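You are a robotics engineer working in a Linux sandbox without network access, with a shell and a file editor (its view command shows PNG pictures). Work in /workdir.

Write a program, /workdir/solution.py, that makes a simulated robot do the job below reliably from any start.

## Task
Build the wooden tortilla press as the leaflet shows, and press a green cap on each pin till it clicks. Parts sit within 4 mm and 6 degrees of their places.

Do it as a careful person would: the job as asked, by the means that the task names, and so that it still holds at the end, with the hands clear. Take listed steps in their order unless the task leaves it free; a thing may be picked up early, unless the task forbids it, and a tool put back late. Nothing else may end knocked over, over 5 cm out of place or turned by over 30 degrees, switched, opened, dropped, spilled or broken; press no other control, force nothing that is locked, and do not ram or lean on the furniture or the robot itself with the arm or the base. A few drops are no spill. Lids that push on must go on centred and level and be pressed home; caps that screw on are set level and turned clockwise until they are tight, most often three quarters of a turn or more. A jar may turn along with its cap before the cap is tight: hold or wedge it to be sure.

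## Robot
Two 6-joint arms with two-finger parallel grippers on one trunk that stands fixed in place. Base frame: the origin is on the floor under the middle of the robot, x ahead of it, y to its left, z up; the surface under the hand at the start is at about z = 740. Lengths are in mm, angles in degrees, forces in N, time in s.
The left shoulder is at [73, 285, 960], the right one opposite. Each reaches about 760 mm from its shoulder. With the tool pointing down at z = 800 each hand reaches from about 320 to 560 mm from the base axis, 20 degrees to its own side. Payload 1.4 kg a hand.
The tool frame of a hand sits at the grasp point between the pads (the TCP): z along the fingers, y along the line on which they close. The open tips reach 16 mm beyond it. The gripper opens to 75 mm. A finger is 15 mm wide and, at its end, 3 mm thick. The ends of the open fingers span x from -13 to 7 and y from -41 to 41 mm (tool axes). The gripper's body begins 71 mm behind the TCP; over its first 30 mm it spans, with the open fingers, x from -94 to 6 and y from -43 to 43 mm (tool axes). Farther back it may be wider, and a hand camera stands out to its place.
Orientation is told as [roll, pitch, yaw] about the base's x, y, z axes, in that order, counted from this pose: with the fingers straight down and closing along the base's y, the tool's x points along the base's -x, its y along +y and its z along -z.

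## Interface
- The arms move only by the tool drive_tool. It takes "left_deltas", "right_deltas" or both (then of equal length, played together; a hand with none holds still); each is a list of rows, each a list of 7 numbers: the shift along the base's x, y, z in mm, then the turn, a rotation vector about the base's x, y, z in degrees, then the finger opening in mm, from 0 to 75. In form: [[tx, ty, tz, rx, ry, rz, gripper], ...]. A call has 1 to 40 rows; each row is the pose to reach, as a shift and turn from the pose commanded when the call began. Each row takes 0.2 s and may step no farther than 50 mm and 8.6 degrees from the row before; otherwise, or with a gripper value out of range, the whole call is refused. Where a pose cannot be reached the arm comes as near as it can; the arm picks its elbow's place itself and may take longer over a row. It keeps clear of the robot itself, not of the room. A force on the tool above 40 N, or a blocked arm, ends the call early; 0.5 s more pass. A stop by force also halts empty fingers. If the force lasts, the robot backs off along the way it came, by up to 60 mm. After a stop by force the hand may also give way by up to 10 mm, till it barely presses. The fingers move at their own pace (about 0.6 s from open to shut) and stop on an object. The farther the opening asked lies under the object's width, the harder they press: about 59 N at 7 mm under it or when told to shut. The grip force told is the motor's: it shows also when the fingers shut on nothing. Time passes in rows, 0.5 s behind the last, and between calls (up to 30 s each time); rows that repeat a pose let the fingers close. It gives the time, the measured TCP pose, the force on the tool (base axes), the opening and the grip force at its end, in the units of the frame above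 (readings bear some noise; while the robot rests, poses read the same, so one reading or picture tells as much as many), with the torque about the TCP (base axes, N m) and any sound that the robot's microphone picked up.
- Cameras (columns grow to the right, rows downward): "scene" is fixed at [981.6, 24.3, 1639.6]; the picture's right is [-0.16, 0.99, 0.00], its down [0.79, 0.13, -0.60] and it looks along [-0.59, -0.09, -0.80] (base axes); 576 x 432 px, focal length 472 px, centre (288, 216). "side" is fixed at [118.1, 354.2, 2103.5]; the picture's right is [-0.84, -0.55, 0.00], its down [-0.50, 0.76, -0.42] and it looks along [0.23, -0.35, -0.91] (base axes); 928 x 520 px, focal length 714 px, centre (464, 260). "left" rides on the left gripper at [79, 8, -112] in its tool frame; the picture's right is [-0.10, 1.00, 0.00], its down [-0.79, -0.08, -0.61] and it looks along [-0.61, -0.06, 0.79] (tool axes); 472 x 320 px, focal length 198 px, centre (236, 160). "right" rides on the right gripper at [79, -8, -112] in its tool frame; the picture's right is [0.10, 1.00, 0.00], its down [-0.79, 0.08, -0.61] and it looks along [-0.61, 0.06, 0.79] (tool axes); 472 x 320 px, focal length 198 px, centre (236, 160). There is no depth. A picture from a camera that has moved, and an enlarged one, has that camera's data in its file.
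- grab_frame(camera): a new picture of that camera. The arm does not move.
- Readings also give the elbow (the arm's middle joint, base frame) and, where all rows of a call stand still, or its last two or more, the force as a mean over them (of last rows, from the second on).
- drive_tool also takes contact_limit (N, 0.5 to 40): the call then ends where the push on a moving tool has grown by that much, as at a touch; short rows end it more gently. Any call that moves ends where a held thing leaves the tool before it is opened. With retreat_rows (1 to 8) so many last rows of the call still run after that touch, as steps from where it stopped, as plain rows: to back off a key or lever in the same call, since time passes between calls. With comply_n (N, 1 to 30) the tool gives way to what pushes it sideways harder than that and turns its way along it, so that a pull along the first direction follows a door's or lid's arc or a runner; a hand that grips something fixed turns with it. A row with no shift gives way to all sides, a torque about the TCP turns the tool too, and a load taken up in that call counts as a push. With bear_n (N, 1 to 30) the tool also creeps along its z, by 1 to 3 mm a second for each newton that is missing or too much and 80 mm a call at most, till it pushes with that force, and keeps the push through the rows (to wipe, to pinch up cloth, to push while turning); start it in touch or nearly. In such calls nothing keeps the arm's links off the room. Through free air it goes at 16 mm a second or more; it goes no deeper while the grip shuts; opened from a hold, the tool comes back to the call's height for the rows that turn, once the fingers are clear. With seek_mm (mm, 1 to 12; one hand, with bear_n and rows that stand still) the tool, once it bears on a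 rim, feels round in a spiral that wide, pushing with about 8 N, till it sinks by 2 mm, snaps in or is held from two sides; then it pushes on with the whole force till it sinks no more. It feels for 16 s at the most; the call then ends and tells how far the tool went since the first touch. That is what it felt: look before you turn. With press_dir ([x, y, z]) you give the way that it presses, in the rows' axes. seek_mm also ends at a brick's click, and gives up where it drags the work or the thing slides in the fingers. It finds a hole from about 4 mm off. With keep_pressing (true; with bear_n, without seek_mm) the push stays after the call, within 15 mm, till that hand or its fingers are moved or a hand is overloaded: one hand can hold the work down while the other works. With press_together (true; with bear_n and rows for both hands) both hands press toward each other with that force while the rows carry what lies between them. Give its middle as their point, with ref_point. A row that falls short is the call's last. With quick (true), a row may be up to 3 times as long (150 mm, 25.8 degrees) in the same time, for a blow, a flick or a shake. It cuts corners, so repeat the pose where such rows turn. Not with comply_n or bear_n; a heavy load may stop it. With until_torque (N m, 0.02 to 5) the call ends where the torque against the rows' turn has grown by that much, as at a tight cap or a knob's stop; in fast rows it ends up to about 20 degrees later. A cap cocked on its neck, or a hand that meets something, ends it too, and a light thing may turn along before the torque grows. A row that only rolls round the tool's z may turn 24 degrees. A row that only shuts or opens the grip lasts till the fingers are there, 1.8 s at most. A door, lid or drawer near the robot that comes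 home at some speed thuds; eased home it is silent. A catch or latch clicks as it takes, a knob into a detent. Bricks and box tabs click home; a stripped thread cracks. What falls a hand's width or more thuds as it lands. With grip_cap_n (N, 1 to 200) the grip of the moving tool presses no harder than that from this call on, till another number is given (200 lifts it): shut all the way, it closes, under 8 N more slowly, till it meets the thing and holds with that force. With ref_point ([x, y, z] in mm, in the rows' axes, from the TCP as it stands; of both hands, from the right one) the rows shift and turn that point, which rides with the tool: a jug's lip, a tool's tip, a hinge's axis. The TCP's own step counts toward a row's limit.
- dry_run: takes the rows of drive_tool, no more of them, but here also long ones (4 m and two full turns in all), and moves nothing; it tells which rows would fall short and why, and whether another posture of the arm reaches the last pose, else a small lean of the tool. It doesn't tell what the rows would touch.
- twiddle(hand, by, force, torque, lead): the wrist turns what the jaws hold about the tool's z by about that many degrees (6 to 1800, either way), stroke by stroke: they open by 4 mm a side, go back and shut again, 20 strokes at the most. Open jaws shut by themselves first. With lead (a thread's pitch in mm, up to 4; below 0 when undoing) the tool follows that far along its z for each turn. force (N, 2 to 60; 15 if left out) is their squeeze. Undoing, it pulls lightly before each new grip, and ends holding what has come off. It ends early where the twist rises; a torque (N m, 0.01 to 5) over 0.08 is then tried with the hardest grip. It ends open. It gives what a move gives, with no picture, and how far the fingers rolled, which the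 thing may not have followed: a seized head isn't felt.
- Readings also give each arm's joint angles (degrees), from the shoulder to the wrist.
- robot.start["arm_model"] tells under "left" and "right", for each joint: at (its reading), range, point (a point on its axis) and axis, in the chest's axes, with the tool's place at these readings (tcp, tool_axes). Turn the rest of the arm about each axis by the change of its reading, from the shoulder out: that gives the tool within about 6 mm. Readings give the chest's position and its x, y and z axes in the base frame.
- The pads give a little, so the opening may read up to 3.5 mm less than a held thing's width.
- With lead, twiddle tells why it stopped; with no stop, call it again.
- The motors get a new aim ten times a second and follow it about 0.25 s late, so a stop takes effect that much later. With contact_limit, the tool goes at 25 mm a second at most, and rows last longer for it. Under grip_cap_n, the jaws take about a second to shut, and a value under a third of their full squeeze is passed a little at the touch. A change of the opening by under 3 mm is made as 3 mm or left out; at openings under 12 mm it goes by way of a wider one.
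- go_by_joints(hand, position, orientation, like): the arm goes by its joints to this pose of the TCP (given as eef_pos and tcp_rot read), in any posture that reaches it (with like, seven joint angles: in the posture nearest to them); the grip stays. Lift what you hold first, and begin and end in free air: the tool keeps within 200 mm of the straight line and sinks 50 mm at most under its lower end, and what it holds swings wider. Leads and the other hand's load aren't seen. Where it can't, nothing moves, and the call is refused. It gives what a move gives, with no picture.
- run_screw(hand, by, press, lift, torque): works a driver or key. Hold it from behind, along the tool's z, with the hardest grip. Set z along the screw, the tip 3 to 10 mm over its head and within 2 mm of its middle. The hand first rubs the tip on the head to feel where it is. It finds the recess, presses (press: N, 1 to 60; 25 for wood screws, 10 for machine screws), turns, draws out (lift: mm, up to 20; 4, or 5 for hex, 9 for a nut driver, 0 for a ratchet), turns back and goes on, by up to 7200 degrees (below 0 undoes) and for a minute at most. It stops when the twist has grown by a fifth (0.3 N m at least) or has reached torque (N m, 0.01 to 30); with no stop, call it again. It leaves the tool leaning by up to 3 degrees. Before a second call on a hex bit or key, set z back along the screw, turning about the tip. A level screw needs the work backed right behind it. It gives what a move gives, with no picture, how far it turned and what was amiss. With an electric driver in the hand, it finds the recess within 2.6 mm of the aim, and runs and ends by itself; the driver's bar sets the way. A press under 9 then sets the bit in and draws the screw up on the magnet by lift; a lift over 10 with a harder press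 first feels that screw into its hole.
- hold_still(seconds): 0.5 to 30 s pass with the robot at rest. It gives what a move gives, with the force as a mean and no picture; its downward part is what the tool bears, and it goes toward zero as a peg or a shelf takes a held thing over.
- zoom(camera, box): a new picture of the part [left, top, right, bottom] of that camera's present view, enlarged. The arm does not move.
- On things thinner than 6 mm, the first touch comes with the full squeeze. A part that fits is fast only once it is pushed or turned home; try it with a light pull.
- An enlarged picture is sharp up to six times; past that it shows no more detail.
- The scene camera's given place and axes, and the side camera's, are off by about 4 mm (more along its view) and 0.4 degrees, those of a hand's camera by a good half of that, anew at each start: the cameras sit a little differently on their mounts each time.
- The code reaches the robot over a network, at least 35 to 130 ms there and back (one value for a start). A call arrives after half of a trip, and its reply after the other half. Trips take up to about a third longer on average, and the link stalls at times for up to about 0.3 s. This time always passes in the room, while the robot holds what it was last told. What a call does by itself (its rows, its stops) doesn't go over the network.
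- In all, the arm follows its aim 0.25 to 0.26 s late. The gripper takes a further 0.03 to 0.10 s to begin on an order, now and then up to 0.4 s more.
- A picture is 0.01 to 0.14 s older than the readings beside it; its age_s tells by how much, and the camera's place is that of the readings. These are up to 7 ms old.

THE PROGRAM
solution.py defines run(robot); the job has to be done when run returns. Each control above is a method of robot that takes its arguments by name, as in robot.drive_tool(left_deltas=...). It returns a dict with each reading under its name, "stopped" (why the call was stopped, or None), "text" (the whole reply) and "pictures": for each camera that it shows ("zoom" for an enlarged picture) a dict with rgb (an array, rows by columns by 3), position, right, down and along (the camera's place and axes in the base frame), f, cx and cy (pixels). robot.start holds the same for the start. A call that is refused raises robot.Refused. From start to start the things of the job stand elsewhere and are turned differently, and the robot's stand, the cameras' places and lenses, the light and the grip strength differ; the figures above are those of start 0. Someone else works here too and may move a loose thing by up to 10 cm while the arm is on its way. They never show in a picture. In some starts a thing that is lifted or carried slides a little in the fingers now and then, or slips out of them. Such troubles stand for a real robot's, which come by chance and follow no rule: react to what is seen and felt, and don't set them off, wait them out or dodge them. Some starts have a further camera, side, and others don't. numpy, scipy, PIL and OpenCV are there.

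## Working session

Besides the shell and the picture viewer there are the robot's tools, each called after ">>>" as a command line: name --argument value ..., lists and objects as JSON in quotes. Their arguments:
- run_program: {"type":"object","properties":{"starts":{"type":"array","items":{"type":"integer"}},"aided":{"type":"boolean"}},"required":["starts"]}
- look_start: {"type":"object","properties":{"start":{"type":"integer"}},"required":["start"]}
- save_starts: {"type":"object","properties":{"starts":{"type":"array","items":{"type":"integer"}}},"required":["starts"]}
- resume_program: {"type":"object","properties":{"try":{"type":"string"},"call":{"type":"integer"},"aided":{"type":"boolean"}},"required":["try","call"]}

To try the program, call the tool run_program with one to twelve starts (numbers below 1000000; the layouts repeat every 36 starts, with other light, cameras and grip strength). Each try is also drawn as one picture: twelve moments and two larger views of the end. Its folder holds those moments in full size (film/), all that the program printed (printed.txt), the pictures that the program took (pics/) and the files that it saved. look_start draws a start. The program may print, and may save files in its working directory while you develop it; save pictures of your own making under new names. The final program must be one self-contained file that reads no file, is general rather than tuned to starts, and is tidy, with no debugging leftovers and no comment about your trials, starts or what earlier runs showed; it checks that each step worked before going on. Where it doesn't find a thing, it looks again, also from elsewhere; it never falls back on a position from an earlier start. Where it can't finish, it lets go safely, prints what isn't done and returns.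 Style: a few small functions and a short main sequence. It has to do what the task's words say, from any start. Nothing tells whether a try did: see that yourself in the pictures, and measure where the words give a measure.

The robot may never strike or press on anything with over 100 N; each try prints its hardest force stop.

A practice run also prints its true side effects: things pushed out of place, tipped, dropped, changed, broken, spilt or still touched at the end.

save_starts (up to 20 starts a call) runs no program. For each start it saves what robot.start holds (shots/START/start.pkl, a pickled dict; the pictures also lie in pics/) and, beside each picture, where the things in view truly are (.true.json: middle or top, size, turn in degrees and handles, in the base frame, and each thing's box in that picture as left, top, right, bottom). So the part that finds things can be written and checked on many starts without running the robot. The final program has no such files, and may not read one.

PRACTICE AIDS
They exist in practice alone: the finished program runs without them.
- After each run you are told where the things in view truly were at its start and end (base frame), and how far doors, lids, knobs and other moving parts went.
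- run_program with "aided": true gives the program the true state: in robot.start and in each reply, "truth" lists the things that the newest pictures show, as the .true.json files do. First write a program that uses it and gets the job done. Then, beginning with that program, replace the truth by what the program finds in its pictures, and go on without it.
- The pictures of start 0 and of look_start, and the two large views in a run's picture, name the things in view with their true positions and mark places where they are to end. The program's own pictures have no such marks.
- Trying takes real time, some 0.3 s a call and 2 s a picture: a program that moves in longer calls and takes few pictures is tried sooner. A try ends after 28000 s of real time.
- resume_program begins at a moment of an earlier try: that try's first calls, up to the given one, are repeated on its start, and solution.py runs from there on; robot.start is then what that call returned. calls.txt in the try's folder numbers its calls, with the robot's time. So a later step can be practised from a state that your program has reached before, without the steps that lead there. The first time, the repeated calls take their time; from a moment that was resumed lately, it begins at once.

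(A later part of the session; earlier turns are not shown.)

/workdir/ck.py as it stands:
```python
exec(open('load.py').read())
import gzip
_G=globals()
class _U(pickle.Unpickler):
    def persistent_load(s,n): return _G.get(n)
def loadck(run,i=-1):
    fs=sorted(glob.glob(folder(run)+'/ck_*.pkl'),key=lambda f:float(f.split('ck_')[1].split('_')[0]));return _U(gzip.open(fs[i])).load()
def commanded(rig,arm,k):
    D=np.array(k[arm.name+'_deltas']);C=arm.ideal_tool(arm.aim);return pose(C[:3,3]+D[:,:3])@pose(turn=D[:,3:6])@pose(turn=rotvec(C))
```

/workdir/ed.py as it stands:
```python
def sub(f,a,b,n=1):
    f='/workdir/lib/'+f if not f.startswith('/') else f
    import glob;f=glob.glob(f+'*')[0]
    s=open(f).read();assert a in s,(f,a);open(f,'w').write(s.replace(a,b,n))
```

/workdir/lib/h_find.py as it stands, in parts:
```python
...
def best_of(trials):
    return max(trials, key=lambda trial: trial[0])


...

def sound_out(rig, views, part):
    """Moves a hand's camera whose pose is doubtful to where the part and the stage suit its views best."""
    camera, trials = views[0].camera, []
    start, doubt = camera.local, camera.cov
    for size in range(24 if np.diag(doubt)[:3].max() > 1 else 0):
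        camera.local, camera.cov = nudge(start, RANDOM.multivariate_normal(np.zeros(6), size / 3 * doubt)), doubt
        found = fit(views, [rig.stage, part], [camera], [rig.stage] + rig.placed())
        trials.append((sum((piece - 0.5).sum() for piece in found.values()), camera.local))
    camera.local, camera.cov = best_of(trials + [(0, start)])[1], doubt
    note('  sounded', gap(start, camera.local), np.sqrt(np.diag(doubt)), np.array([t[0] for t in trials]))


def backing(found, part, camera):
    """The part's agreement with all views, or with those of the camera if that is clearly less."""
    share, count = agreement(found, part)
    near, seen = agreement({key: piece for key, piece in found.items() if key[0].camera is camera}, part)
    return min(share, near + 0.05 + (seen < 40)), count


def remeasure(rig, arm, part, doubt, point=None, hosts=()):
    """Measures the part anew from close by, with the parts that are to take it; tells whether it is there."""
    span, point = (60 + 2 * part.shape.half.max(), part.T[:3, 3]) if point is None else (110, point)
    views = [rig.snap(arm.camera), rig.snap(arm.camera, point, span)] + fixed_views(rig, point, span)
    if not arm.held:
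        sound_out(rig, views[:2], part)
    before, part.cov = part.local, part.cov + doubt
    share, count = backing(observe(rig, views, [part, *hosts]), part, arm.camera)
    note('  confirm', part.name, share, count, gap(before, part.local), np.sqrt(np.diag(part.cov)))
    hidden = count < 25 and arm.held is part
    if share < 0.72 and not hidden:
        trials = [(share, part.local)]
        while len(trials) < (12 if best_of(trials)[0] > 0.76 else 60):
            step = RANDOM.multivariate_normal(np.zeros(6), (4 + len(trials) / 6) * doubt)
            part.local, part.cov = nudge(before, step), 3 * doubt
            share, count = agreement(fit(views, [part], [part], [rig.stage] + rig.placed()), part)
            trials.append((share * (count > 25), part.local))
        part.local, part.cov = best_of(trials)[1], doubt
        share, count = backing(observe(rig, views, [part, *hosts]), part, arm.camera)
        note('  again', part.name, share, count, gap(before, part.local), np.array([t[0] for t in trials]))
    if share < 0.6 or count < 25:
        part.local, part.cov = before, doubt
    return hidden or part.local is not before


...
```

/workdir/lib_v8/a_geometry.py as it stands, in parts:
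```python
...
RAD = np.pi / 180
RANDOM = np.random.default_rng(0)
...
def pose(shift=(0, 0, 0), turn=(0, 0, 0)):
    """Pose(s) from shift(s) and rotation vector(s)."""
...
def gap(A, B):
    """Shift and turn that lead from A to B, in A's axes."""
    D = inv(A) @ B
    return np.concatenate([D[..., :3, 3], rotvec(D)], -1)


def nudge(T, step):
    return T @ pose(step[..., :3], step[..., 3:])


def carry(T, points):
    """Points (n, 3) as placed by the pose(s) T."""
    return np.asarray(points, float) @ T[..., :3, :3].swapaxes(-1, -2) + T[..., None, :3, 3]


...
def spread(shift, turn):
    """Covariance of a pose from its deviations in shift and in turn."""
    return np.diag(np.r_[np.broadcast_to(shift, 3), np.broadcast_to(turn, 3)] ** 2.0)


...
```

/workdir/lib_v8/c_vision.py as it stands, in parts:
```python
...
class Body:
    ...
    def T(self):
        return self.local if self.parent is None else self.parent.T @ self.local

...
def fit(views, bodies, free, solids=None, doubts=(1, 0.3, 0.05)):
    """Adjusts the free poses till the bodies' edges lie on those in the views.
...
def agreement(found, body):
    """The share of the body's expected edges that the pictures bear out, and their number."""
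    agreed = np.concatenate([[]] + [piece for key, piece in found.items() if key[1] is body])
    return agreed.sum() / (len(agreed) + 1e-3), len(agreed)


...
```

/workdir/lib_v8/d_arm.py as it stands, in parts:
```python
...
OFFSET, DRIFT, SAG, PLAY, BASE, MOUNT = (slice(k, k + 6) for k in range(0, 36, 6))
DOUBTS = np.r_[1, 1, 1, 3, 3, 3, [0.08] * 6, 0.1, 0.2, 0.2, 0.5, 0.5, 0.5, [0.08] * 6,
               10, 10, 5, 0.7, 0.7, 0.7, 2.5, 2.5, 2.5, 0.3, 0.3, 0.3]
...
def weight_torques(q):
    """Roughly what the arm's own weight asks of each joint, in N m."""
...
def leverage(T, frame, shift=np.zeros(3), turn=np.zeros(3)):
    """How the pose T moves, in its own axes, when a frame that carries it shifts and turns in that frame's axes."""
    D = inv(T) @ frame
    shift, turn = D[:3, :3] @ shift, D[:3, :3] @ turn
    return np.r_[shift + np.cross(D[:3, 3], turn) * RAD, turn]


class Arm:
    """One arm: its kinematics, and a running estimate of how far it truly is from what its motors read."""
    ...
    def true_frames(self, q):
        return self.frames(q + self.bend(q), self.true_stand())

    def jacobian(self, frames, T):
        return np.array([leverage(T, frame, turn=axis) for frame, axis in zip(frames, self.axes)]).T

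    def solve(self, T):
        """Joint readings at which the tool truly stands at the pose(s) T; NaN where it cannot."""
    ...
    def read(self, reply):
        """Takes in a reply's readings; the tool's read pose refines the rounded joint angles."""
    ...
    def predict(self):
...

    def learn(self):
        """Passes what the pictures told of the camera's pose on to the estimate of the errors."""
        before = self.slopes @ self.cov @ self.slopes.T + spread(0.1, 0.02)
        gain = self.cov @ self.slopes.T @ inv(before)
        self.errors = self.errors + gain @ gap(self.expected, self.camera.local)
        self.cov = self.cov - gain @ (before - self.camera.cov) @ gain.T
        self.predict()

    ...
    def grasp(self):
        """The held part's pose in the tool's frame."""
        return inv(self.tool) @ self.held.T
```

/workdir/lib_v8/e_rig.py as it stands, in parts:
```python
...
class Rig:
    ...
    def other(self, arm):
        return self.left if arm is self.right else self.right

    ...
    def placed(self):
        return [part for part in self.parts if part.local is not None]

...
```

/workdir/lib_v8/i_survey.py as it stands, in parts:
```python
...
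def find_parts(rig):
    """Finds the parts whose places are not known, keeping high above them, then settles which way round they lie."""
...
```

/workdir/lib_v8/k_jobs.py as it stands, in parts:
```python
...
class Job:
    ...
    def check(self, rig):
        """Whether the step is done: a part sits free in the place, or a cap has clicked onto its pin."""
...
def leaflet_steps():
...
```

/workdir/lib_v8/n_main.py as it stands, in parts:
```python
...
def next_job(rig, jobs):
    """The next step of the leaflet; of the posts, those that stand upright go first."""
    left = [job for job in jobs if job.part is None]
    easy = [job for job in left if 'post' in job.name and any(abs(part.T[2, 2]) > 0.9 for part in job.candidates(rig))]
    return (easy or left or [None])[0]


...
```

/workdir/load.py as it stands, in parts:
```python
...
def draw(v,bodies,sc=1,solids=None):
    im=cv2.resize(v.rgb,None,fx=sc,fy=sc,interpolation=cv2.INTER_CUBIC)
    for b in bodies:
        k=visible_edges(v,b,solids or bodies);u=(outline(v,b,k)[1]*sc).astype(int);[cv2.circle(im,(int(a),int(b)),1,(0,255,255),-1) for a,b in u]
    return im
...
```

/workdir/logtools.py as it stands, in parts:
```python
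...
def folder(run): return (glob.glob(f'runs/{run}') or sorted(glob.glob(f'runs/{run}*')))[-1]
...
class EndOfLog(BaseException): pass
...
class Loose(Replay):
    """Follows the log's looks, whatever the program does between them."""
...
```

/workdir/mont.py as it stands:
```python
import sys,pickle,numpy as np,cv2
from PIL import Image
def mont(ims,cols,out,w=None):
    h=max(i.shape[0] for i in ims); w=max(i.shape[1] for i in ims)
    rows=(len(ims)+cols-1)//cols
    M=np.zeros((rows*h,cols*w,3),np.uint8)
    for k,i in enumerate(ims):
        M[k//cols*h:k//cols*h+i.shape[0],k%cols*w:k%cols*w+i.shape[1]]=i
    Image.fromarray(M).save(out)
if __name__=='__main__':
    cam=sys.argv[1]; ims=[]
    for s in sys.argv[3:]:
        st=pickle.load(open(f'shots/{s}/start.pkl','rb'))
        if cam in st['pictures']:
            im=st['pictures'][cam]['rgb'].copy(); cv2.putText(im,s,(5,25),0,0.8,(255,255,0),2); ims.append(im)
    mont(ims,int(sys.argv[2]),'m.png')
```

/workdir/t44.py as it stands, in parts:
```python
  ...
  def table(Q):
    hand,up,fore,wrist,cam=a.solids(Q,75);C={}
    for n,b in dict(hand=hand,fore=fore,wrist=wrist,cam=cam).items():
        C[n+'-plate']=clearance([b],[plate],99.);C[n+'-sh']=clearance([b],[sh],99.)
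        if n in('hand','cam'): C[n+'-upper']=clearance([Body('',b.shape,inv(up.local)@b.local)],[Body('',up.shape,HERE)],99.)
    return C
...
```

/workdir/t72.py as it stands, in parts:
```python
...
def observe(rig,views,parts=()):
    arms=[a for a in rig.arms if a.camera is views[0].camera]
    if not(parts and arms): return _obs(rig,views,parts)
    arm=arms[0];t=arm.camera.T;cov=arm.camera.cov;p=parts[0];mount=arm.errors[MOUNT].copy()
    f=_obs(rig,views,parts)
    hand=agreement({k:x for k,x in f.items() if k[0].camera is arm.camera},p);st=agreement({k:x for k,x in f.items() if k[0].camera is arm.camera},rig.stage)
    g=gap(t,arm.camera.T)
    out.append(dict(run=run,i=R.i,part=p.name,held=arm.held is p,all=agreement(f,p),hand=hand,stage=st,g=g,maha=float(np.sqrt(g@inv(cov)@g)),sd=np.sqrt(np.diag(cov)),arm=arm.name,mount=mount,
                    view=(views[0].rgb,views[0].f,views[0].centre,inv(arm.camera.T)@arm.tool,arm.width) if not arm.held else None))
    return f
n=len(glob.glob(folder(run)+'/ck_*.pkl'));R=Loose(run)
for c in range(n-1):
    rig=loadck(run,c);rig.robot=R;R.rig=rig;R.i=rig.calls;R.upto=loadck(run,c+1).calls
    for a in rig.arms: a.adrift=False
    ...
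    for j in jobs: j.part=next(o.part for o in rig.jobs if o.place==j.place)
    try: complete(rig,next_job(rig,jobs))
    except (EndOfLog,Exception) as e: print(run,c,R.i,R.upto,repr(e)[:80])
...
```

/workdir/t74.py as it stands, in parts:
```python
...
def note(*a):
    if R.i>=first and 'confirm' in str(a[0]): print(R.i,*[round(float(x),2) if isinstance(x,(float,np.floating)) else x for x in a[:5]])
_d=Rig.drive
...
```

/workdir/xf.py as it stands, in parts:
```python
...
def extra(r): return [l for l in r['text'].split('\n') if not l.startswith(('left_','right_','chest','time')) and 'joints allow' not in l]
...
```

```bash
cd /workdir && rm /tmp/t72_*.pkl; sed -i 's/^for c in range(n-1):/for c in range(n):/; s/R.upto=loadck(run,c+1).calls/R.upto=loadck(run,c+1).calls if c<n-1 else len(R.L)/; s/^    try: complete(rig,next_job(rig,jobs))/    try: next_job(rig,jobs) and complete(rig,next_job(rig,jobs))/; s/mount=mount,/mount=mount,q=arm.q,/' t72.py
export OMP_NUM_THREADS=1 OPENBLAS_NUM_THREADS=1; time (ls runs | grep ^048 | xargs -P2 -I{} timeout 280 python3 t72.py {} >/dev/null 2>&1); cat > t75.py <<'E'
exec(open('load.py').read())
A=[o for f in sorted(glob.glob('/tmp/t72_*.pkl')) for o in pickle.load(open(f,'rb'))]
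np.set_printoptions(precision=1,suppress=True,linewidth=200)
def show(o): print(o['run'][9:],o['i'],o['arm'][0],o['part'],'H' if o['held'] else '','all %.2f %d hand %.2f %d stage %.2f %d'%(*o['all'],*o['hand'],*o['stage']),'maha %.1f'%o['maha'],o['g'],o['sd'][:3],o['q'].round(0))
B=[o for o in A if o['stage'][1]>=25]
print(len(A),len(B),np.percentile([o['stage'][0] for o in B],[0,1,2,5,10,25,50,90]).round(2)*100)
last=None
for o in B:
    if o['stage'][0]<.68 and (o['run'],o['part'])!=last: show(o);last=o['run'],o['part']
print();last=None
for o in A:
    if o['run'].endswith('157') and o['arm']=='right' and (o['part'],o['held'])!=last: show(o);last=o['part'],o['held']
E
python3 t75.py
```

```text
726 711 [46. 53. 59. 71. 79. 82. 86. 89.]
145 179 r short post H all 0.81 302 hand 0.80 121 stage 0.67 640 maha 4.8 [ 1.7  2.9  0.6 -0.1  0.2  0.1] [0.6 0.9 1.4] [ 41.  27. 132. -40.  98.   7.]
145 591 l pin  all 0.81 132 hand 0.84 81 stage 0.66 265 maha 2.0 [-0.1  0.2 -0.3  0.1 -0.1  0.2] [0.9 0.8 1. ] [ 64.  41. 120. -50. 152.  20.]
149 873 l cap H all 0.60 267 hand 0.67 139 stage 0.53 286 maha 2.6 [ 0.4  1.1 -0.1 -0.2 -0.1  0.1] [0.6 0.6 0.3] [ 3. 86. 24. 44. 33. 29.]
157 416 l lever H all 0.78 32 hand 0.78 32 stage 0.64 181 maha 1.6 [-0.1 -0.1 -0.5  0.   0.1 -0. ] [0.3 0.4 0.4] [ 19.  38.  77.  53.  71. -70.]
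157 1194 r cap H all 0.78 238 hand 0.85 153 stage 0.46 356 maha 2.3 [-1.7 -0.8 -0.  -0.1  0.2 -0.3] [2.  1.  0.9] [19. 72. 44. 29. 34. 39.]

157 1173 r cap  all 0.87 214 hand 0.87 214 stage 0.88 283 maha 1.0 [-0.1 -0.3 -0.3  0.2 -0.1 -0. ] [0.7 0.9 0.6] [ 29.  28. 109.  40.  87.  31.]
157 1178 r cap H all 0.89 163 hand 0.89 163 stage 0.89 318 maha 2.3 [-0.1  0.4  1.  -0.1 -0.2  0.2] [0.6 0.8 0.6] [ 29.  28. 109.  40.  88.  32.]
real	5m7.337s
user	7m26.393s
sys	0m14.038s
```

```bash
cd /workdir && python3 - <<'E'
import re
s=open('lib/h_find.py').read()
a=s.index('def sound_out');b=s.index('def backing')
s=s[:a]+'''def sound_out(rig, arm, views, part):
    """Unless the hand's views bear out where its camera is thought to be, searches round about for a better pose."""
    marks = [rig.stage] + [other for other in rig.placed() if other.fitted or (other is part and not arm.held)]
    camera, trials, doubt = arm.camera, [], arm.camera.cov
    for size in range(40):
        step = RANDOM.multivariate_normal(np.zeros(6), size / 12 * (doubt + spread(3, 0.3)))
        camera.local, camera.cov = nudge(arm.expected, step), doubt + (size > 0) * spread(1.5, 0.2)
        agreed = np.concatenate([[0], *fit(views, marks, [camera], [rig.stage] + rig.placed()).values()])
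        trials.append(((agreed - 0.5).sum() - norm(gap(arm.expected, camera.local)), camera.local))
        if not size and agreed.mean() > 0.74 and np.diag(doubt).max() < 1.5:
            break
    best = best_of(trials)[1]
    if len(trials) > 1: note('  sounded', gap(arm.expected, best), np.sqrt(np.diag(doubt)), trials[0][0], best_of(trials)[0], len(agreed))
    arm.expect(best)


'''+s[b:]
s=s.replace('''    if not arm.held:
        sound_out(rig, views[:2], part)
''','''    sound_out(rig, arm, views[:2], part)
''')
s=s.replace("trials = [(share, part.local)]","trials = [(share + 0.04, part.local)]")
open('lib/h_find.py','w').write(s)
from ed import sub
sub('d_a','''    def learn(self):''','''    def expect(self, T):
        """Sets the camera to about where a picture shows it; a surprise is put down to the present posture."""
        self.predict()
        miss = gap(self.expected, T)
        self.cov[DRIFT, DRIFT] += np.diag(DOUBTS[DRIFT] ** 2) * max(0, miss @ inv(self.camera.cov) @ miss - 16)
        self.predict()
        self.camera.local = T

    def learn(self):''')
E
cat > t76.py <<'E'
# pure measurements of the hand cameras' poses along replays:  t76.py run
exec(open('ck.py').read())
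run=sys.argv[1];out=[]
def note(*a):
    if 'sounded' in str(a[0]) and norm(a[1][:3])>4: print(run,R.i,*[np.round(x,1) for x in a[1:]],flush=True)
_obs=observe
def observe(rig,views,parts=()):
    arms=[a for a in rig.arms if a.camera is views[0].camera]
    if not(parts and arms): return _obs(rig,views,parts)
    arm=arms[0];f=_obs(rig,views,parts);c=arm.camera;keep=c.local,c.cov;post=c.cov
    c.cov=spread(3,.5);g=fit(views[:2],[rig.stage],[c],[rig.stage]+rig.placed(),(.2,.05));sh,n=agreement(g,rig.stage)
    if sh>.75 and n>120: out.append(dict(run=run,i=R.i,arm=arm.name,q=arm.q,lean=arm.lean,T=c.T,cov=c.cov,mount=arm.mount,load=arm.held.weight if arm.held else 0,grasp=arm.grasp() if arm.held else np.eye(4),errors=arm.errors,slid=norm(gap(rig.table.T,rig.stage.T))))
    c.local,c.cov=keep
    return f
def complete1(rig,job):
    rig.heard,rig.busy=[],None;rig.setbacks=0;find_parts(rig)
    for action in (push_home, fit_part):
        if not job.check(rig): action(rig,job)
n=len(glob.glob(folder(run)+'/ck_*.pkl'));R=Loose(run)
for c in range(n):
    rig=loadck(run,c);rig.robot=R;R.rig=rig;R.i=rig.calls;R.upto=loadck(run,c+1).calls if c<n-1 else len(R.L)
    for a in rig.arms: a.adrift=False
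    jobs=leaflet_steps()
    for j in jobs: j.part=next(o.part for o in rig.jobs if o.place==j.place)
    try: next_job(rig,jobs) and complete1(rig,next_job(rig,jobs))
    except (EndOfLog,Exception) as e: pass
pickle.dump(out,open(f'cache/m_{run}.pkl','wb'))
E
export OMP_NUM_THREADS=1 OPENBLAS_NUM_THREADS=1; time (ls runs | grep -E '^04[78]' | xargs -P2 -I{} timeout 200 python3 t76.py {} 2>&1 | cut -c1-170)
```

```text
047_start112 72 [-6.   2.3  1.3 -0.3 -0.2 -0.2] [3.3 2.9 2.4 0.6 0.5 0.4] 217.8 218.0 964
047_start112 222 [ 2.9 -5.8 -2.4 -1.4 -0.8  0.8] [0.8 1.  1.6 0.3 0.2 0.2] 29.3 31.9 108
047_start112 259 [ 3.2 -2.5  2.  -1.5 -1.1  1.6] [0.9 1.4 1.2 0.3 0.2 0.3] 15.9 18.8 83
047_start79 166 [-4.4 -3.2  5.6  0.1 -0.7 -0.7] [2.5 2.7 2.4 0.4 0.3 0.5] 48.1 98.5 349
047_start112 368 [-1.4 -1.9 -3.4 -0.1 -0.4 -0.3] [0.6 0.8 0.6 0.1 0.1 0.2] 154.4 163.8 825
047_start112 454 [-0.9 -0.6  4.  -0.2  0.1 -0.1] [0.4 0.5 0.5 0.1 0.1 0.1] 41.0 53.0 150
048_start145 76 [-7.1 -0.7  3.9  1.3 -0.7 -0.2] [3.8 4.  2.9 0.7 0.4 0.4] 48.2 143.8 476
048_start147 206 [ 2.5 -2.3 -4.1  1.4  0.3  0. ] [3.2 1.8 1.8 0.5 0.2 0.3] 51.0 100.7 343
048_start149 195 [ 1.3 -4.2  0.2 -0.2 -0.2  0.4] [1.5 1.3 1.6 0.3 0.3 0.2] 239.1 240.7 567
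048_start150 238 [ 0.4  4.7  0.7 -0.3 -0.4 -0.4] [1.8 2.5 2.6 0.4 0.4 0.3] 197.1 199.4 703
048_start150 247 [-3.9 -4.9 -1.3 -0.2 -0.1  0.5] [2.3 1.4 1.3 0.4 0.3 0.3] 73.4 89.5 269
048_start150 473 [-2.4  0.1 -4.1 -0.1 -0.5  0.1] [1.  1.  1.3 0.2 0.2 0.2] 265.4 346.9 1047
048_start149 868 [-1.7 -3.6 -9.6 -0.6 -0.1  1. ] [0.8 0.8 0.5 0.1 0.1 0.1] 76.9 272.2 965
048_start149 873 [-7.9 -2.1 -5.8 -1.6 -1.7  1.4] [0.6 0.6 0.4 0.1 0.1 0.1] -22.2 164.8 813
048_start152 78 [-7.5  8.9  4.7  0.2  0.4  0.2] [3.3 3.5 2.2 0.6 0.4 0.4] -143.2 266.1 953
048_start153 434 [ 2.6  1.6  3.2  0.  -0.4 -0.2] [0.4 0.5 0.5 0.1 0.1 0.1] 119.5 172.0 603
048_start79 118 [-1.2  2.2  4.9  0.5 -0.7 -0.2] [1.7 2.6 2.  0.3 0.2 0.4] 104.6 107.5 345
048_start159 566 [ 1.8 -3.  -5.  -0.2 -0.9  0.1] [1.8 2.1 1.9 0.2 0.3 0.4] 371.4 371.5 1099
real	6m28.045s
user	10m14.007s
sys	0m11.217s
```

```bash
cd /workdir && python3 - <<'E'
from ed import sub
sub('h_f',"trials.append(((agreed - 0.5).sum() - norm(gap(arm.expected, camera.local)), camera.local))","trials.append(((agreed - 0.5).sum() - norm(gap(arm.expected, camera.local)) - 15 * (size > 0), camera.local))")
E
sed 's/^for c in range(n):/for c in [0,1,2,3,4,6,7]:/' t76.py > /tmp/t76b.py; timeout 300 python3 /tmp/t76b.py 048_start157 | cut -c1-170; ls cache/m_* | wc -l
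cat > t77.py <<'E'
# which error terms explain the measured camera poses?
exec(open('load.py').read())
from scipy.optimize import minimize
np.set_printoptions(precision=2,suppress=True,linewidth=200)
st=pickle.load(open('shots/0/start.pkl','rb'));ARMS={n:Arm(n,st) for n in('left','right')}
sets=[]
for f in sorted(glob.glob('cache/m_*.pkl')):
    D=[o for o in pickle.load(open(f,'rb')) if o['slid']<3]
    for n,arm in ARMS.items():
        E=[o for o in D if o['arm']==n];K=[]
        for o in E:
            if not K or norm(o['q']-K[-1]['q'])>4 or o['load']!=K[-1]['load']: K.append(o)
        if len(K)<5: continue
        arm.mount=K[0]['mount'];e0=K[-1]['errors'].copy();e0[DRIFT]=0;rows=[]
        for o in K:
            arm.errors,arm.q,arm.lean=e0,o['q'],o['lean'];arm.predict();fr=arm.true_frames(arm.q);J=arm.jacobian(fr,arm.expected);q=o['q']
            y=gap(arm.expected,o['T'])+arm.slopes@e0;w=weight_torques(q)
            tq=lambda p,F:np.array([np.cross(p-f[:3,3],F)@(f[:3,:3]@a) for f,a in zip(fr,arm.axes)])/1000
            load=tq((fr[-1]@o['grasp'])[:3,3],o['load']*Z)
            roll=tq(carry(fr[5],[(25,0,60)])[0],6*Z)*(0,0,0,0,0,1)
            geo=np.hstack([np.array([leverage(arm.expected,f,u[:3],u[3:]) for u in np.eye(6)]).T for f in fr[:6]])
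            rows.append(dict(y=y,R=o['cov'],q=q,o=o,J=J,S=arm.slopes,terms=dict(lin=J*(q-(20,40,90,20,90,0))/57,sin=np.hstack([J*np.sin(q*RAD),J*np.cos(q*RAD)]),sin2=np.hstack([J*np.sin(2*q*RAD),J*np.cos(2*q*RAD)]),sign=J*np.tanh((w+roll)/.05),load=J*load,roll=J*roll,geot=geo[:,np.arange(36)%6<3],geor=geo[:,np.arange(36)%6>=3])))
        sets.append((f[8:-4],n,rows))
pickle.dump(sets,open('cache/sets.pkl','wb'));print(len(sets),sum(len(s[2]) for s in sets))
E
python3 t77.py
cat > t78.py <<'E'
exec(open('load.py').read())
from scipy.optimize import minimize
np.set_printoptions(precision=2,suppress=True,linewidth=200)
sets=pickle.load(open('cache/sets.pkl','rb'))
def build(rows,extra,drift=.08,L=25):
    S=np.vstack([r['S'] for r in rows]);d=DOUBTS.copy();d[DRIFT]=0
    K=(S*d**2)@S.T+block_diag(*[r['R']+spread(.3,.06) for r in rows])
    Q=np.array([r['q'] for r in rows]);J=np.vstack([r['J'] for r in rows])
    K+=(J*np.square(drift))@J.T*np.kron(np.exp(-norm(Q[:,None]-Q,axis=-1)/L),np.ones((6,6)))
    for k,s in extra.items(): T=np.vstack([r['terms'][k] for r in rows]);K+=(T*np.resize(np.square(s),T.shape[1]))@T.T
    return K,np.concatenate([r['y'] for r in rows])
def score(extra,**k):
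    t=0;M=[]
    for f,n,rows in sets:
        K,y=build(rows,extra,**k);C=np.linalg.cholesky(K);z=np.linalg.solve(C,y);m=(z.reshape(-1,6)**2).sum(1);M+=list(m);t+=np.log(np.diag(C)).sum()+(6*np.log1p(m/6)*1.5).sum()
    return round(t),np.sqrt(np.percentile(M,[50,90,98,100]))
if __name__=='__main__':
  print('base',*score({}))
  for d in(.04,.15): print('drift',d,*score({},drift=d))
  for k,ss in dict(lin=(.1,.3),sin=(.2,.5),sin2=(.1,.3),sign=(.05,.15,.4),load=(.3,1),roll=(.5,2),geot=(.3,1),geor=(.1,.3)).items():
    print(k,*[(s,*score({k:s})) for s in ss])
E
python3 t78.py
```

```text
16
27 519
base 939 [ 2.23  3.59  4.42 17.82]
drift 0.04 1398 [ 2.62  4.52  5.52 19.94]
drift 0.15 710 [ 1.76  2.76  3.44 14.59]
lin (0.1, 924, array([ 2.2 ,  3.57,  4.41, 17.69])) (0.3, 940, array([ 2.17,  3.53,  4.45, 17.09]))
sin (0.2, 915, array([ 2.17,  3.52,  4.4 , 17.08])) (0.5, 955, array([ 2.12,  3.47,  4.37, 15.07]))
sin2 (0.1, 898, array([ 2.16,  3.56,  4.33, 16.87])) (0.3, 945, array([ 2.08,  3.42,  4.31, 13.8 ]))
sign (0.05, 923, array([ 2.23,  3.57,  4.41, 17.77])) (0.15, 900, array([ 2.18,  3.58,  4.39, 17.62])) (0.4, 922, array([ 2.16,  3.58,  4.36, 17.4 ]))
load (0.3, 925, array([ 2.19,  3.58,  4.26, 17.82])) (1, 949, array([ 2.17,  3.59,  4.3 , 17.81]))
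roll (0.5, 938, array([ 2.23,  3.58,  4.42, 17.81])) (2, 944, array([ 2.22,  3.58,  4.44, 17.74]))
geot (0.3, 924, array([ 2.21,  3.59,  4.39, 17.24])) (1, 937, array([ 2.17,  3.57,  4.28, 14.12]))
geor (0.1, 929, array([ 2.17,  3.57,  4.31, 16.46])) (0.3, 979, array([ 2.14,  3.56,  4.38, 13.73]))
```

```bash
cd /workdir && cat > t79.py <<'E'
exec(open('t78.py').read().split("if __name__")[0])
r=minimize(lambda x:score({},drift=np.exp(x[:6]),L=np.exp(x[6]))[0]+0.,np.log([.15]*6+[25]),method='Powell',options=dict(maxfev=150,xtol=.1,ftol=.003));x=np.exp(r.x);print(x,r.fun,score({},drift=x[:6],L=x[6]))
for k,ss in dict(sin2=(.1,),sign=(.15,),load=(.3,),geot=(.5,),geor=(.1,)).items(): print(k,*[(s,*score({k:s},drift=x[:6],L=x[6])) for s in ss])
for f,n,rows in sets:
    K,y=build(rows,{},drift=x[:6],L=x[6]);C=np.linalg.cholesky(K);z=np.linalg.solve(C,y)
    for i,r in enumerate(rows):
        s=slice(6*i,6*i+6);m=norm(z[s])
        if m>3.9 or(r['q'][4]<42 and i): inn=C[s,s]@z[s];print(f,n[0],r['o']['i'],'%.1f'%m,r['q'].round(0),inn.round(1),'as joints',np.linalg.solve(r['J'],inn).round(1))
E
python3 t79.py; sed -i 's/^    if R.i>=first and .confirm. in str(a\[0\]):/    if R.i>=first and ("confirm" in str(a[0]) or "sounded" in str(a[0])):/; s/for x in a\[:5\]/for x in a[:6]/' t74.py; python3 t74.py 048_start157 7 1195 1192 1194 2>&1 | cut -c1-230
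```

```text
[ 0.26  0.09  0.04  0.14  0.12  0.09 27.25] 577.0 (577, array([ 1.81,  2.8 ,  3.81, 14.62]))
sin2 (0.1, 568, array([ 1.77,  2.78,  3.65, 14.  ]))
sign (0.15, 549, array([ 1.77,  2.78,  3.71, 14.52]))
load (0.3, 567, array([ 1.77,  2.71,  3.74, 14.62]))
geot (0.5, 562, array([ 1.77,  2.77,  3.7 , 13.71]))
geor (0.1, 570, array([ 1.77,  2.78,  3.67, 13.51]))
047_start112 l 616 1.8 [-13.  65.  58.  48.  30.  -3.] [-0.5 -0.  -0.8 -0.1  0.5 -0.1] as joints [-0.1 -0.3  0.5 -0.4  0.3  0.4]
047_start112 l 620 2.5 [-14.  63.  66.  42.  30.  -2.] [-1.6 -2.   1.3 -0.1  0.   0.3] as joints [ 0.3 -0.6  1.  -1.2  0.2  0.6]
047_start112 l 654 3.4 [-20.  60.  65.  55.  30. -13.] [-1.9  0.1  2.  -0.1 -0.1  0.5] as joints [ 0.3 -0.4  0.3 -0.8  0.2  0.5]
047_start112 r 559 0.9 [ 19.  64.  79. -31.  39.  67.] [-1.1  0.1 -0.3 -0.1 -0.2  0.2] as joints [-0.1  0.1  0.1 -0.2  0.1  0.2]
047_start112 r 563 2.2 [ 20.  63.  82. -34.  39.  68.] [-1.6  0.  -0.8  0.   0.1  0.2] as joints [-0.1  0.2  0.3 -0.6 -0.2  0.3]
047_start112 r 590 1.6 [ 16.  54.  97. -36.  36.  64.] [ 0.3 -1.7  0.3 -0.1 -0.  -0.3] as joints [ 0.2 -0.2  0.2  0.1  0.4 -0.3]
047_start122 r 518 2.6 [-2. 58. 71. 27. 31. 20.] [ 1.3 -1.2  0.7 -0.4 -0.2 -0.2] as joints [ 0.2 -0.5  0.8 -1.1  0.4  0.7]
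047_start122 r 521 1.8 [-2. 55. 77. 23. 31. 21.] [ 0.1 -1.4  0.4 -0.2 -0.  -0.2] as joints [ 0.1 -0.3  0.6 -0.8  0.2  0.3]
047_start122 r 546 1.1 [-7. 48. 81. 32. 30. 13.] [ 0.4 -0.9  0.3 -0.1  0.1 -0.1] as joints [ 0.1 -0.2  0.5 -0.6  0.   0.3]
047_start90 r 424 2.3 [34. 82. 40. -7. 38. 70.] [-0.9 -0.2  0.2 -0.7 -0.1 -0. ] as joints [-0.1 -0.5  1.3 -1.   0.6  0.2]
047_start90 r 453 1.5 [ 31.  69.  67. -20.  35.  69.] [ 0.1 -1.9  1.   0.2 -0.  -0. ] as joints [ 0.2  0.2 -0.4  0.2  0.1 -0. ]
047_start91 l 247 4.7 [ -4.  26. 105.  40. 108.  69.] [ 0.1 -3.  -0.5  0.2  0.1  0.4] as joints [0.3 0.3 0.1 0.  0.  0.2]
047_start91 l 587 1.9 [-3. 56. 79. 16. 32. 20.] [-0.4 -0.6 -0.2 -0.1  0.5  0.2] as joints [ 0.  -0.2  0.3 -0.   0.5  0.1]
047_start91 l 615 2.0 [-8. 50. 87. 24. 29. 11.] [-0.3  1.   0.7  0.1  0.1  0. ] as joints [ 0.   0.3 -0.6  0.6  0.1 -0.1]
047_start91 r 506 2.3 [ 9. 58. 73. 11. 38. 39.] [ 1.  -2.1  0.7 -0.4 -0.2 -0.1] as joints [ 0.2 -0.3  0.7 -1.   0.5  0.6]
047_start91 r 540 1.7 [ 5. 48. 87. 12. 36. 35.] [ 0.1 -1.6  0.6 -0.3 -0.  -0.3] as joints [ 0.2 -0.3  0.6 -0.8  0.4  0.2]
047_start97 l 658 2.8 [-9. 53. 87. 26. 30. 10.] [ 0.1  0.7 -2.2 -0.3 -0.   0. ] as joints [-0.3 -0.5  0.6 -0.3 -0.  -0. ]
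047_start97 l 689 2.2 [-15.  48.  89.  41.  29.  -3.] [-0.6 -0.7 -0.2  0.4  0.2  0. ] as joints [ 0.2  0.  -0.1  0.5  0.2 -0.2]
047_start97 r 583 1.7 [16. 59. 70. 23. 33. 32.] [-0.   0.4 -0.9 -0.3 -0.2 -0. ] as joints [-0.1 -0.3  0.5 -0.3  0.2  0.1]
047_start97 r 611 1.9 [12. 50. 80. 27. 31. 25.] [ 0.7 -1.7  1.2  0.2  0.  -0.1] as joints [ 0.3  0.   0.1 -0.3  0.1  0.2]
048_start145 l 683 2.4 [-3. 58. 77. 18. 32. 19.] [-1.4 -1.6 -0.3 -0.3  0.4  0.1] as joints [ 0.1 -0.6  1.1 -1.1  0.4  0.7]
048_start145 l 715 2.6 [-8. 49. 88. 22. 30. 12.] [ 0.7 -1.5  2.  -0.3  0.   0.1] as joints [ 0.2  0.1  0.3 -1.2  0.2  0.7]
048_start145 r 604 2.1 [ 9. 71. 44. 46. 30. 21.] [-1.1  0.1 -0.9 -0.4 -0.2  0.2] as joints [-0.2 -0.6  1.3 -1.1  0.1  0.4]
048_start145 r 608 2.4 [ 9. 72. 42. 49. 30. 20.] [-0.2 -1.7 -0.2 -0.2  0.1 -0.2] as joints [ 0.1 -0.9  1.9 -1.5  0.1  0.2]
048_start145 r 638 1.3 [ 5. 64. 54. 51. 28. 13.] [ 0.6 -0.8  1.1  0.2 -0.  -0.1] as joints [ 0.2  0.1 -0.2  0.1  0.1  0. ]
048_start147 l 503 3.6 [12. 69. 57. 10. 40. 46.] [-3.4  2.9 -0.3  0.2  0.8  0.1] as joints [-0.1  0.1 -1.4  2.1  0.4 -0.2]
048_start147 l 507 1.5 [13. 67. 61.  7. 40. 47.] [ 0.1  0.5 -0.4  0.2  0.3  0.1] as joints [-0.   0.1 -0.4  0.7  0.1 -0.3]
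048_start147 l 534 2.3 [ 9. 56. 77.  4. 38. 43.] [-0.7 -1.8  1.7  0.1  0.1  0.2] as joints [ 0.3  0.2 -0.3  0.1  0.3  0.1]
048_start147 r 245 4.0 [ 47.  29. 115.  -5. 112.  43.] [ 0.9 -1.6 -2.2 -0.4  0.4 -0.1] as joints [ 0.5 -0.2  0.6 -0.8  0.4 -0.1]
048_start147 r 419 2.3 [-6. 73. 40. 45. 31. 12.] [ 1.7 -1.1  0.  -0.2  0.1 -0.1] as joints [ 0.1 -1.1  2.1 -1.6  0.   0.5]
048_start147 r 422 2.4 [-7. 69. 48. 42. 31. 12.] [-0.3 -1.3 -0.3 -0.2  0.2  0. ] as joints [ 0.  -0.6  1.5 -1.3 -0.1  0.4]
048_start147 r 450 1.6 [-11.  61.  57.  45.  29.   4.] [-0.1 -1.4  0.7 -0.2  0.  -0.3] as joints [ 0.1 -0.5  1.1 -1.2  0.2  0.4]
048_start149 l 868 14.6 [ 3. 80. 33. 39. 36. 28.] [ -2.2 -10.6 -15.7  -1.9   0.1   0.9] as joints [ -0.1 -17.   34.4 -19.7   1.2   1.3]
048_start149 r 99 4.3 [  3.   9. 146. -27. 129.  29.] [-3.3  2.  -0.5  1.   0.2  0.1] as joints [-0.7 -0.7 -0.1  1.4 -1.1  0. ]
048_start150 l 563 2.2 [10. 63. 66. 35. 33. 19.] [-0.7 -0.   1.4 -0.2  0.4  0.3] as joints [ 0.1 -0.  -0.1 -0.3  0.6  0.4]
048_start150 l 568 3.0 [10. 62. 70. 33. 33. 19.] [-0.3 -1.2 -0.3  0.4  0.3 -0.1] as joints [ 0.2  0.1 -0.2  0.7  0.1 -0.3]
048_start150 l 596 2.5 [ 5. 57. 74. 41. 31. 10.] [-1.2 -2.5  0.4 -0.1 -0.2  0.2] as joints [ 0.3 -0.6  1.1 -1.2 -0.   0.5]
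048_start150 r 482 3.9 [-1. 63. 60. 59. 30.  1.] [-1.  -0.7 -0.1 -0.5  0.7  0.1] as joints [-0.1 -0.4  0.9 -1.1 -0.7  0.1]
048_start150 r 508 4.0 [-6. 59. 63. 68. 30. -9.] [ 1.3 -0.5  1.1 -0.  -0.5 -0.6] as joints [ 0.2 -0.5  0.6 -1.   0.7  0.8]
048_start152 l 610 2.5 [ 7. 61. 74. 11. 36. 39.] [-0.2  1.5 -0.4 -0.8  0.3  0.1] as joints [-0.2 -0.5  0.7 -0.8  0.5  0.5]
048_start152 l 614 1.9 [ 8. 59. 78.  7. 36. 39.] [ 0.5 -1.7  0.2 -0.3 -0.   0.1] as joints [ 0.1 -0.2  0.7 -1.   0.2  0.3]
048_start152 l 642 2.3 [ 4. 50. 89.  9. 34. 35.] [-0.8 -2.1  1.6 -0.2  0.   0.2] as joints [ 0.3 -0.   0.3 -0.8  0.3  0.4]
048_start152 r 532 2.4 [-1. 55. 76. 20. 33. 21.] [ 1.2 -1.2  0.9 -0.2  0.2  0. ] as joints [ 0.2 -0.3  0.5 -0.9 -0.   0.5]
048_start152 r 561 1.1 [-6. 48. 84. 28. 30. 12.] [-0.3 -0.6  0.2 -0.2  0.1 -0.1] as joints [ 0.  -0.1  0.3 -0.6 -0.   0.2]
048_start153 r 594 1.7 [26. 64. 59. 16. 40. 48.] [-1.2  0.1  1.  -0.2 -0.4  0.2] as joints [-0.1  0.3 -0.2  0.   0.3  0.3]
048_start153 r 626 1.7 [23. 54. 75. 14. 37. 43.] [ 1.3 -1.9  0.9  0.1 -0.1 -0.1] as joints [ 0.3 -0.  -0.  -0.1  0.2  0.2]
048_start155 r 140 1.6 [ -1.  50.  62.  72.  42. -93.] [-2.7  0.7  2.5  0.3  0.2 -0.2] as joints [ 0.4  0.3 -0.6 -0.2  0.3  0.4]
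048_start155 r 161 1.0 [ -6.  52.  58.  78.  41. -99.] [-1.1  0.3  0.5  0.   0.1 -0.2] as joints [ 0.1  0.1 -0.3  0.   0.  -0.1]
048_start159 r 575 1.4 [-2. 62. 64. 32. 33. 20.] [ 0.5 -1.6  0.8  0.   0.3 -0.1] as joints [ 0.2 -0.1  0.4 -0.5 -0.   0.1]
048_start159 r 580 2.2 [-2. 60. 68. 30. 32. 20.] [-1.2 -0.3 -0.2  0.   0.4  0.2] as joints [-0.1  0.1  0.1 -0.3 -0.4 -0.1]
048_start79 r 798 1.3 [ 21.  52.  61.  39.  42. -55.] [ 1.3 -0.1 -0.8  0.   0.1 -0.2] as joints [-0.  -0.5  1.  -0.4  0.  -0.2]
048_start79 r 862 2.9 [ 8. 64. 59. 14. 35. 38.] [ 0.8  0.1 -0.1 -0.7 -0.4 -0.2] as joints [-0.1 -0.6  1.  -1.   0.7  0.5]
048_start79 r 876 2.5 [ 8. 62. 64. 12. 34. 39.] [-1.6 -1.2  0.4 -0.2  0.  -0.1] as joints [ 0.  -0.   0.5 -0.7  0.2  0.1]
048_start79 r 901 2.5 [ 4. 53. 74. 15. 33. 33.] [ 0.8 -2.5  1.5 -0.3 -0.1 -0.3] as joints [ 0.3 -0.3  0.7 -1.   0.5  0.5]
cap: the fingers missed their hold
1194   sounded [-4.  -2.4 -3.7  0.   0.  -0.2] [2.  1.  0.9 0.2 0.2 0.2] 29.9 224.3 1055
1194   confirm cap 0.86 242 [-0.5 -0.1 -2.5  0.  -1.5 -0.9] [0.1 0.1 0.2 0.6 0.5 0.5]
1195 r q [19.  71.6 45.8 29.9 33.7 38.8] aim-q [  0.    7.5 -15.5   9.2  -1.9  -3.1] F [ 9.3  2.6 -3.1] [(5.0, 'hand', 'pin'), (17.0, 'hand', 'tall post')]
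1195
```

```bash
cd /workdir && ls runs/048_start149/ck_* | wc -l; python3 t74.py 048_start149 8 874 852 868 2>&1 | grep -v "^8[56][0-9] r" | cut -c1-200
```

```text
9
852   confirm cap 0.89 165 [-0.2  0.5 -0.  -0.2  0.2  0.3] [0.4 0.1 0.3 0.6 0.5 0.5]
853 l q [ 2.9 80.5 31.2 39.5 36.4 28.1] aim-q [ 0.3  1.9  0.6 -0.  -0.8 -0.1] F [3.  0.6 1.2] [(16.8, 'hand', 'pin'), (20.4, 'hand', 'short post')]
858   confirm pin 0.87 235 [-1.   0.  -0.5 11.4  0.4  0.7] [0.1 0.1 0.2 0.7 0.2 0.1]
868   sounded [-1.5 -3.6 -9.5 -0.7 -0.2  0.9] [0.8 0.8 0.5 0.1 0.1 0.1] 76.89 259.04 712
868   confirm cap 0.78 272 [ 2.2 -0.1 -1.9  0.7 -1.3 -0.2] [0.2 0.1 0.2 0.6 0.4 0.4]
869 l q [ 2.7 86.1 24.5 43.8 33.3 28.6] aim-q [-0.   1.4 -3.5  3.7 -0.3 -2.1] F [ 5.2 -0.1 -0.4] [(3.8, 'hand', 'pin'), (8.0, 'hand', 'stage')]
873   sounded [-7.5 -2.7 -6.2 -1.6 -1.6  1.1] [0.6 0.6 0.4 0.1 0.1 0.1] -24.87 120.98 857
873   confirm cap 0.67 221 [ 1.2 -0.1 -0.9 -0.1  2.3 -0. ] [0.3 0.1 0.3 0.5 0.5 0.3]
cap: the cap is not where it should be
874 l q [ 2.7 84.  26.9 37.  32.2 29.8] aim-q [  0.   12.7 -21.9  17.    1.1  -1.4] F [3.  0.7 0.2] [(10.8, 'hand', 'pin'), (18.6, 'hand', 'short post')]
874
```

View /workdir/m.png

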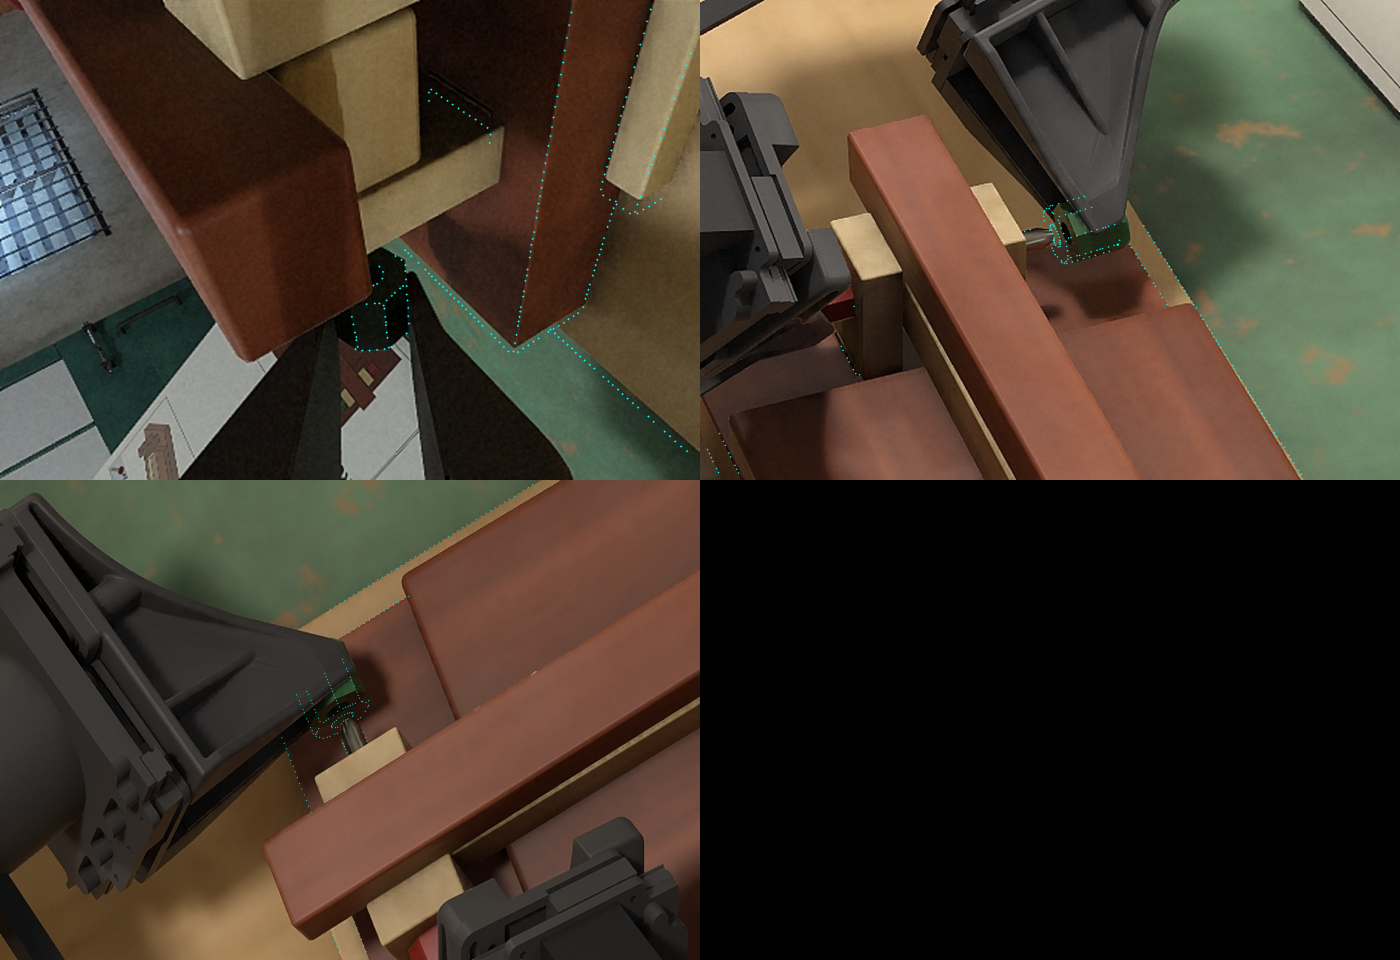

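```bash
cd /workdir && cat > /tmp/t80.py <<'E'
src=open('t74.py').read().split("jobs=leaflet_steps()")
exec(src[0])
_so=sound_out
def sound_out(rig,arm,views,part):
    if R.i in show:
        c=arm.camera;keep=c.local,c.cov;S=inv(rig.stage.T);marks=[rig.stage]+[p for p in rig.placed() if p.fitted]
        print('model cam',(S@c.T)[:3,3],'cap',(S@part.T)[:3,3],'tool',(S@arm.tool)[:3,3],(S@arm.tool)[:3,:3].T,'stage',rig.stage.T[:3,3],'errors',arm.errors)
        ims.extend(draw(v,marks+[part],2,[rig.stage]+rig.placed()) for v in views)
        best=[]
        for k in range(30):
            c.local,c.cov=nudge(keep[0],RANDOM.normal(0,1,6)*(6,6,6,1,1,1)),spread(5,1)
            a=np.concatenate(list(fit(views,marks,[c],[rig.stage]+rig.placed(),(1,.3,.1,.05)).values()));best.append(((a-.5).sum(),c.local,a.mean()))
        _,c.local,m=best_of(best);print('free cam',(S@c.T)[:3,3],'cap',(S@part.T)[:3,3],gap(keep[0],c.local),m)
        ims.extend(draw(v,marks+[part],2,[rig.stage]+rig.placed()) for v in views)
        raise EndOfLog('x')
    _so(rig,arm,views,part)
exec("jobs=leaflet_steps()"+src[1])
E
python3 /tmp/t80.py 048_start149 8 874 900 868 2>&1 | cut -c1-400
```

```text
model cam [-44.1 202.2  98.8] cap [ 66.5 112.8  56.5] tool [ 64.7 121.3  62. ] [[-1.  -0.2 -0.1]
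 [ 0.   0.5 -0.9]
 [ 0.3 -0.8 -0.5]] stage [538.7   0.6 752. ] errors [ -0.1  -0.7  -0.6  -4.8  -1.3   0.6  -0.    0.   -0.    0.    0.   -0.    0.    0.1   0.    0.6  -0.2   0.   -0.1  -0.    0.    0.1  -0.1  -0.  -27.4  -1.6   0.5   0.4  -0.4   0.1   1.1   0.4  -2.8  -0.5  -0.   -0.1]
free cam [-54.3 203.7 101.6] cap [ 57.4 115.6  59.4] [-2.6 -3.7 -9.7 -0.6  0.1  1.2] 0.8057505616673646
x
```

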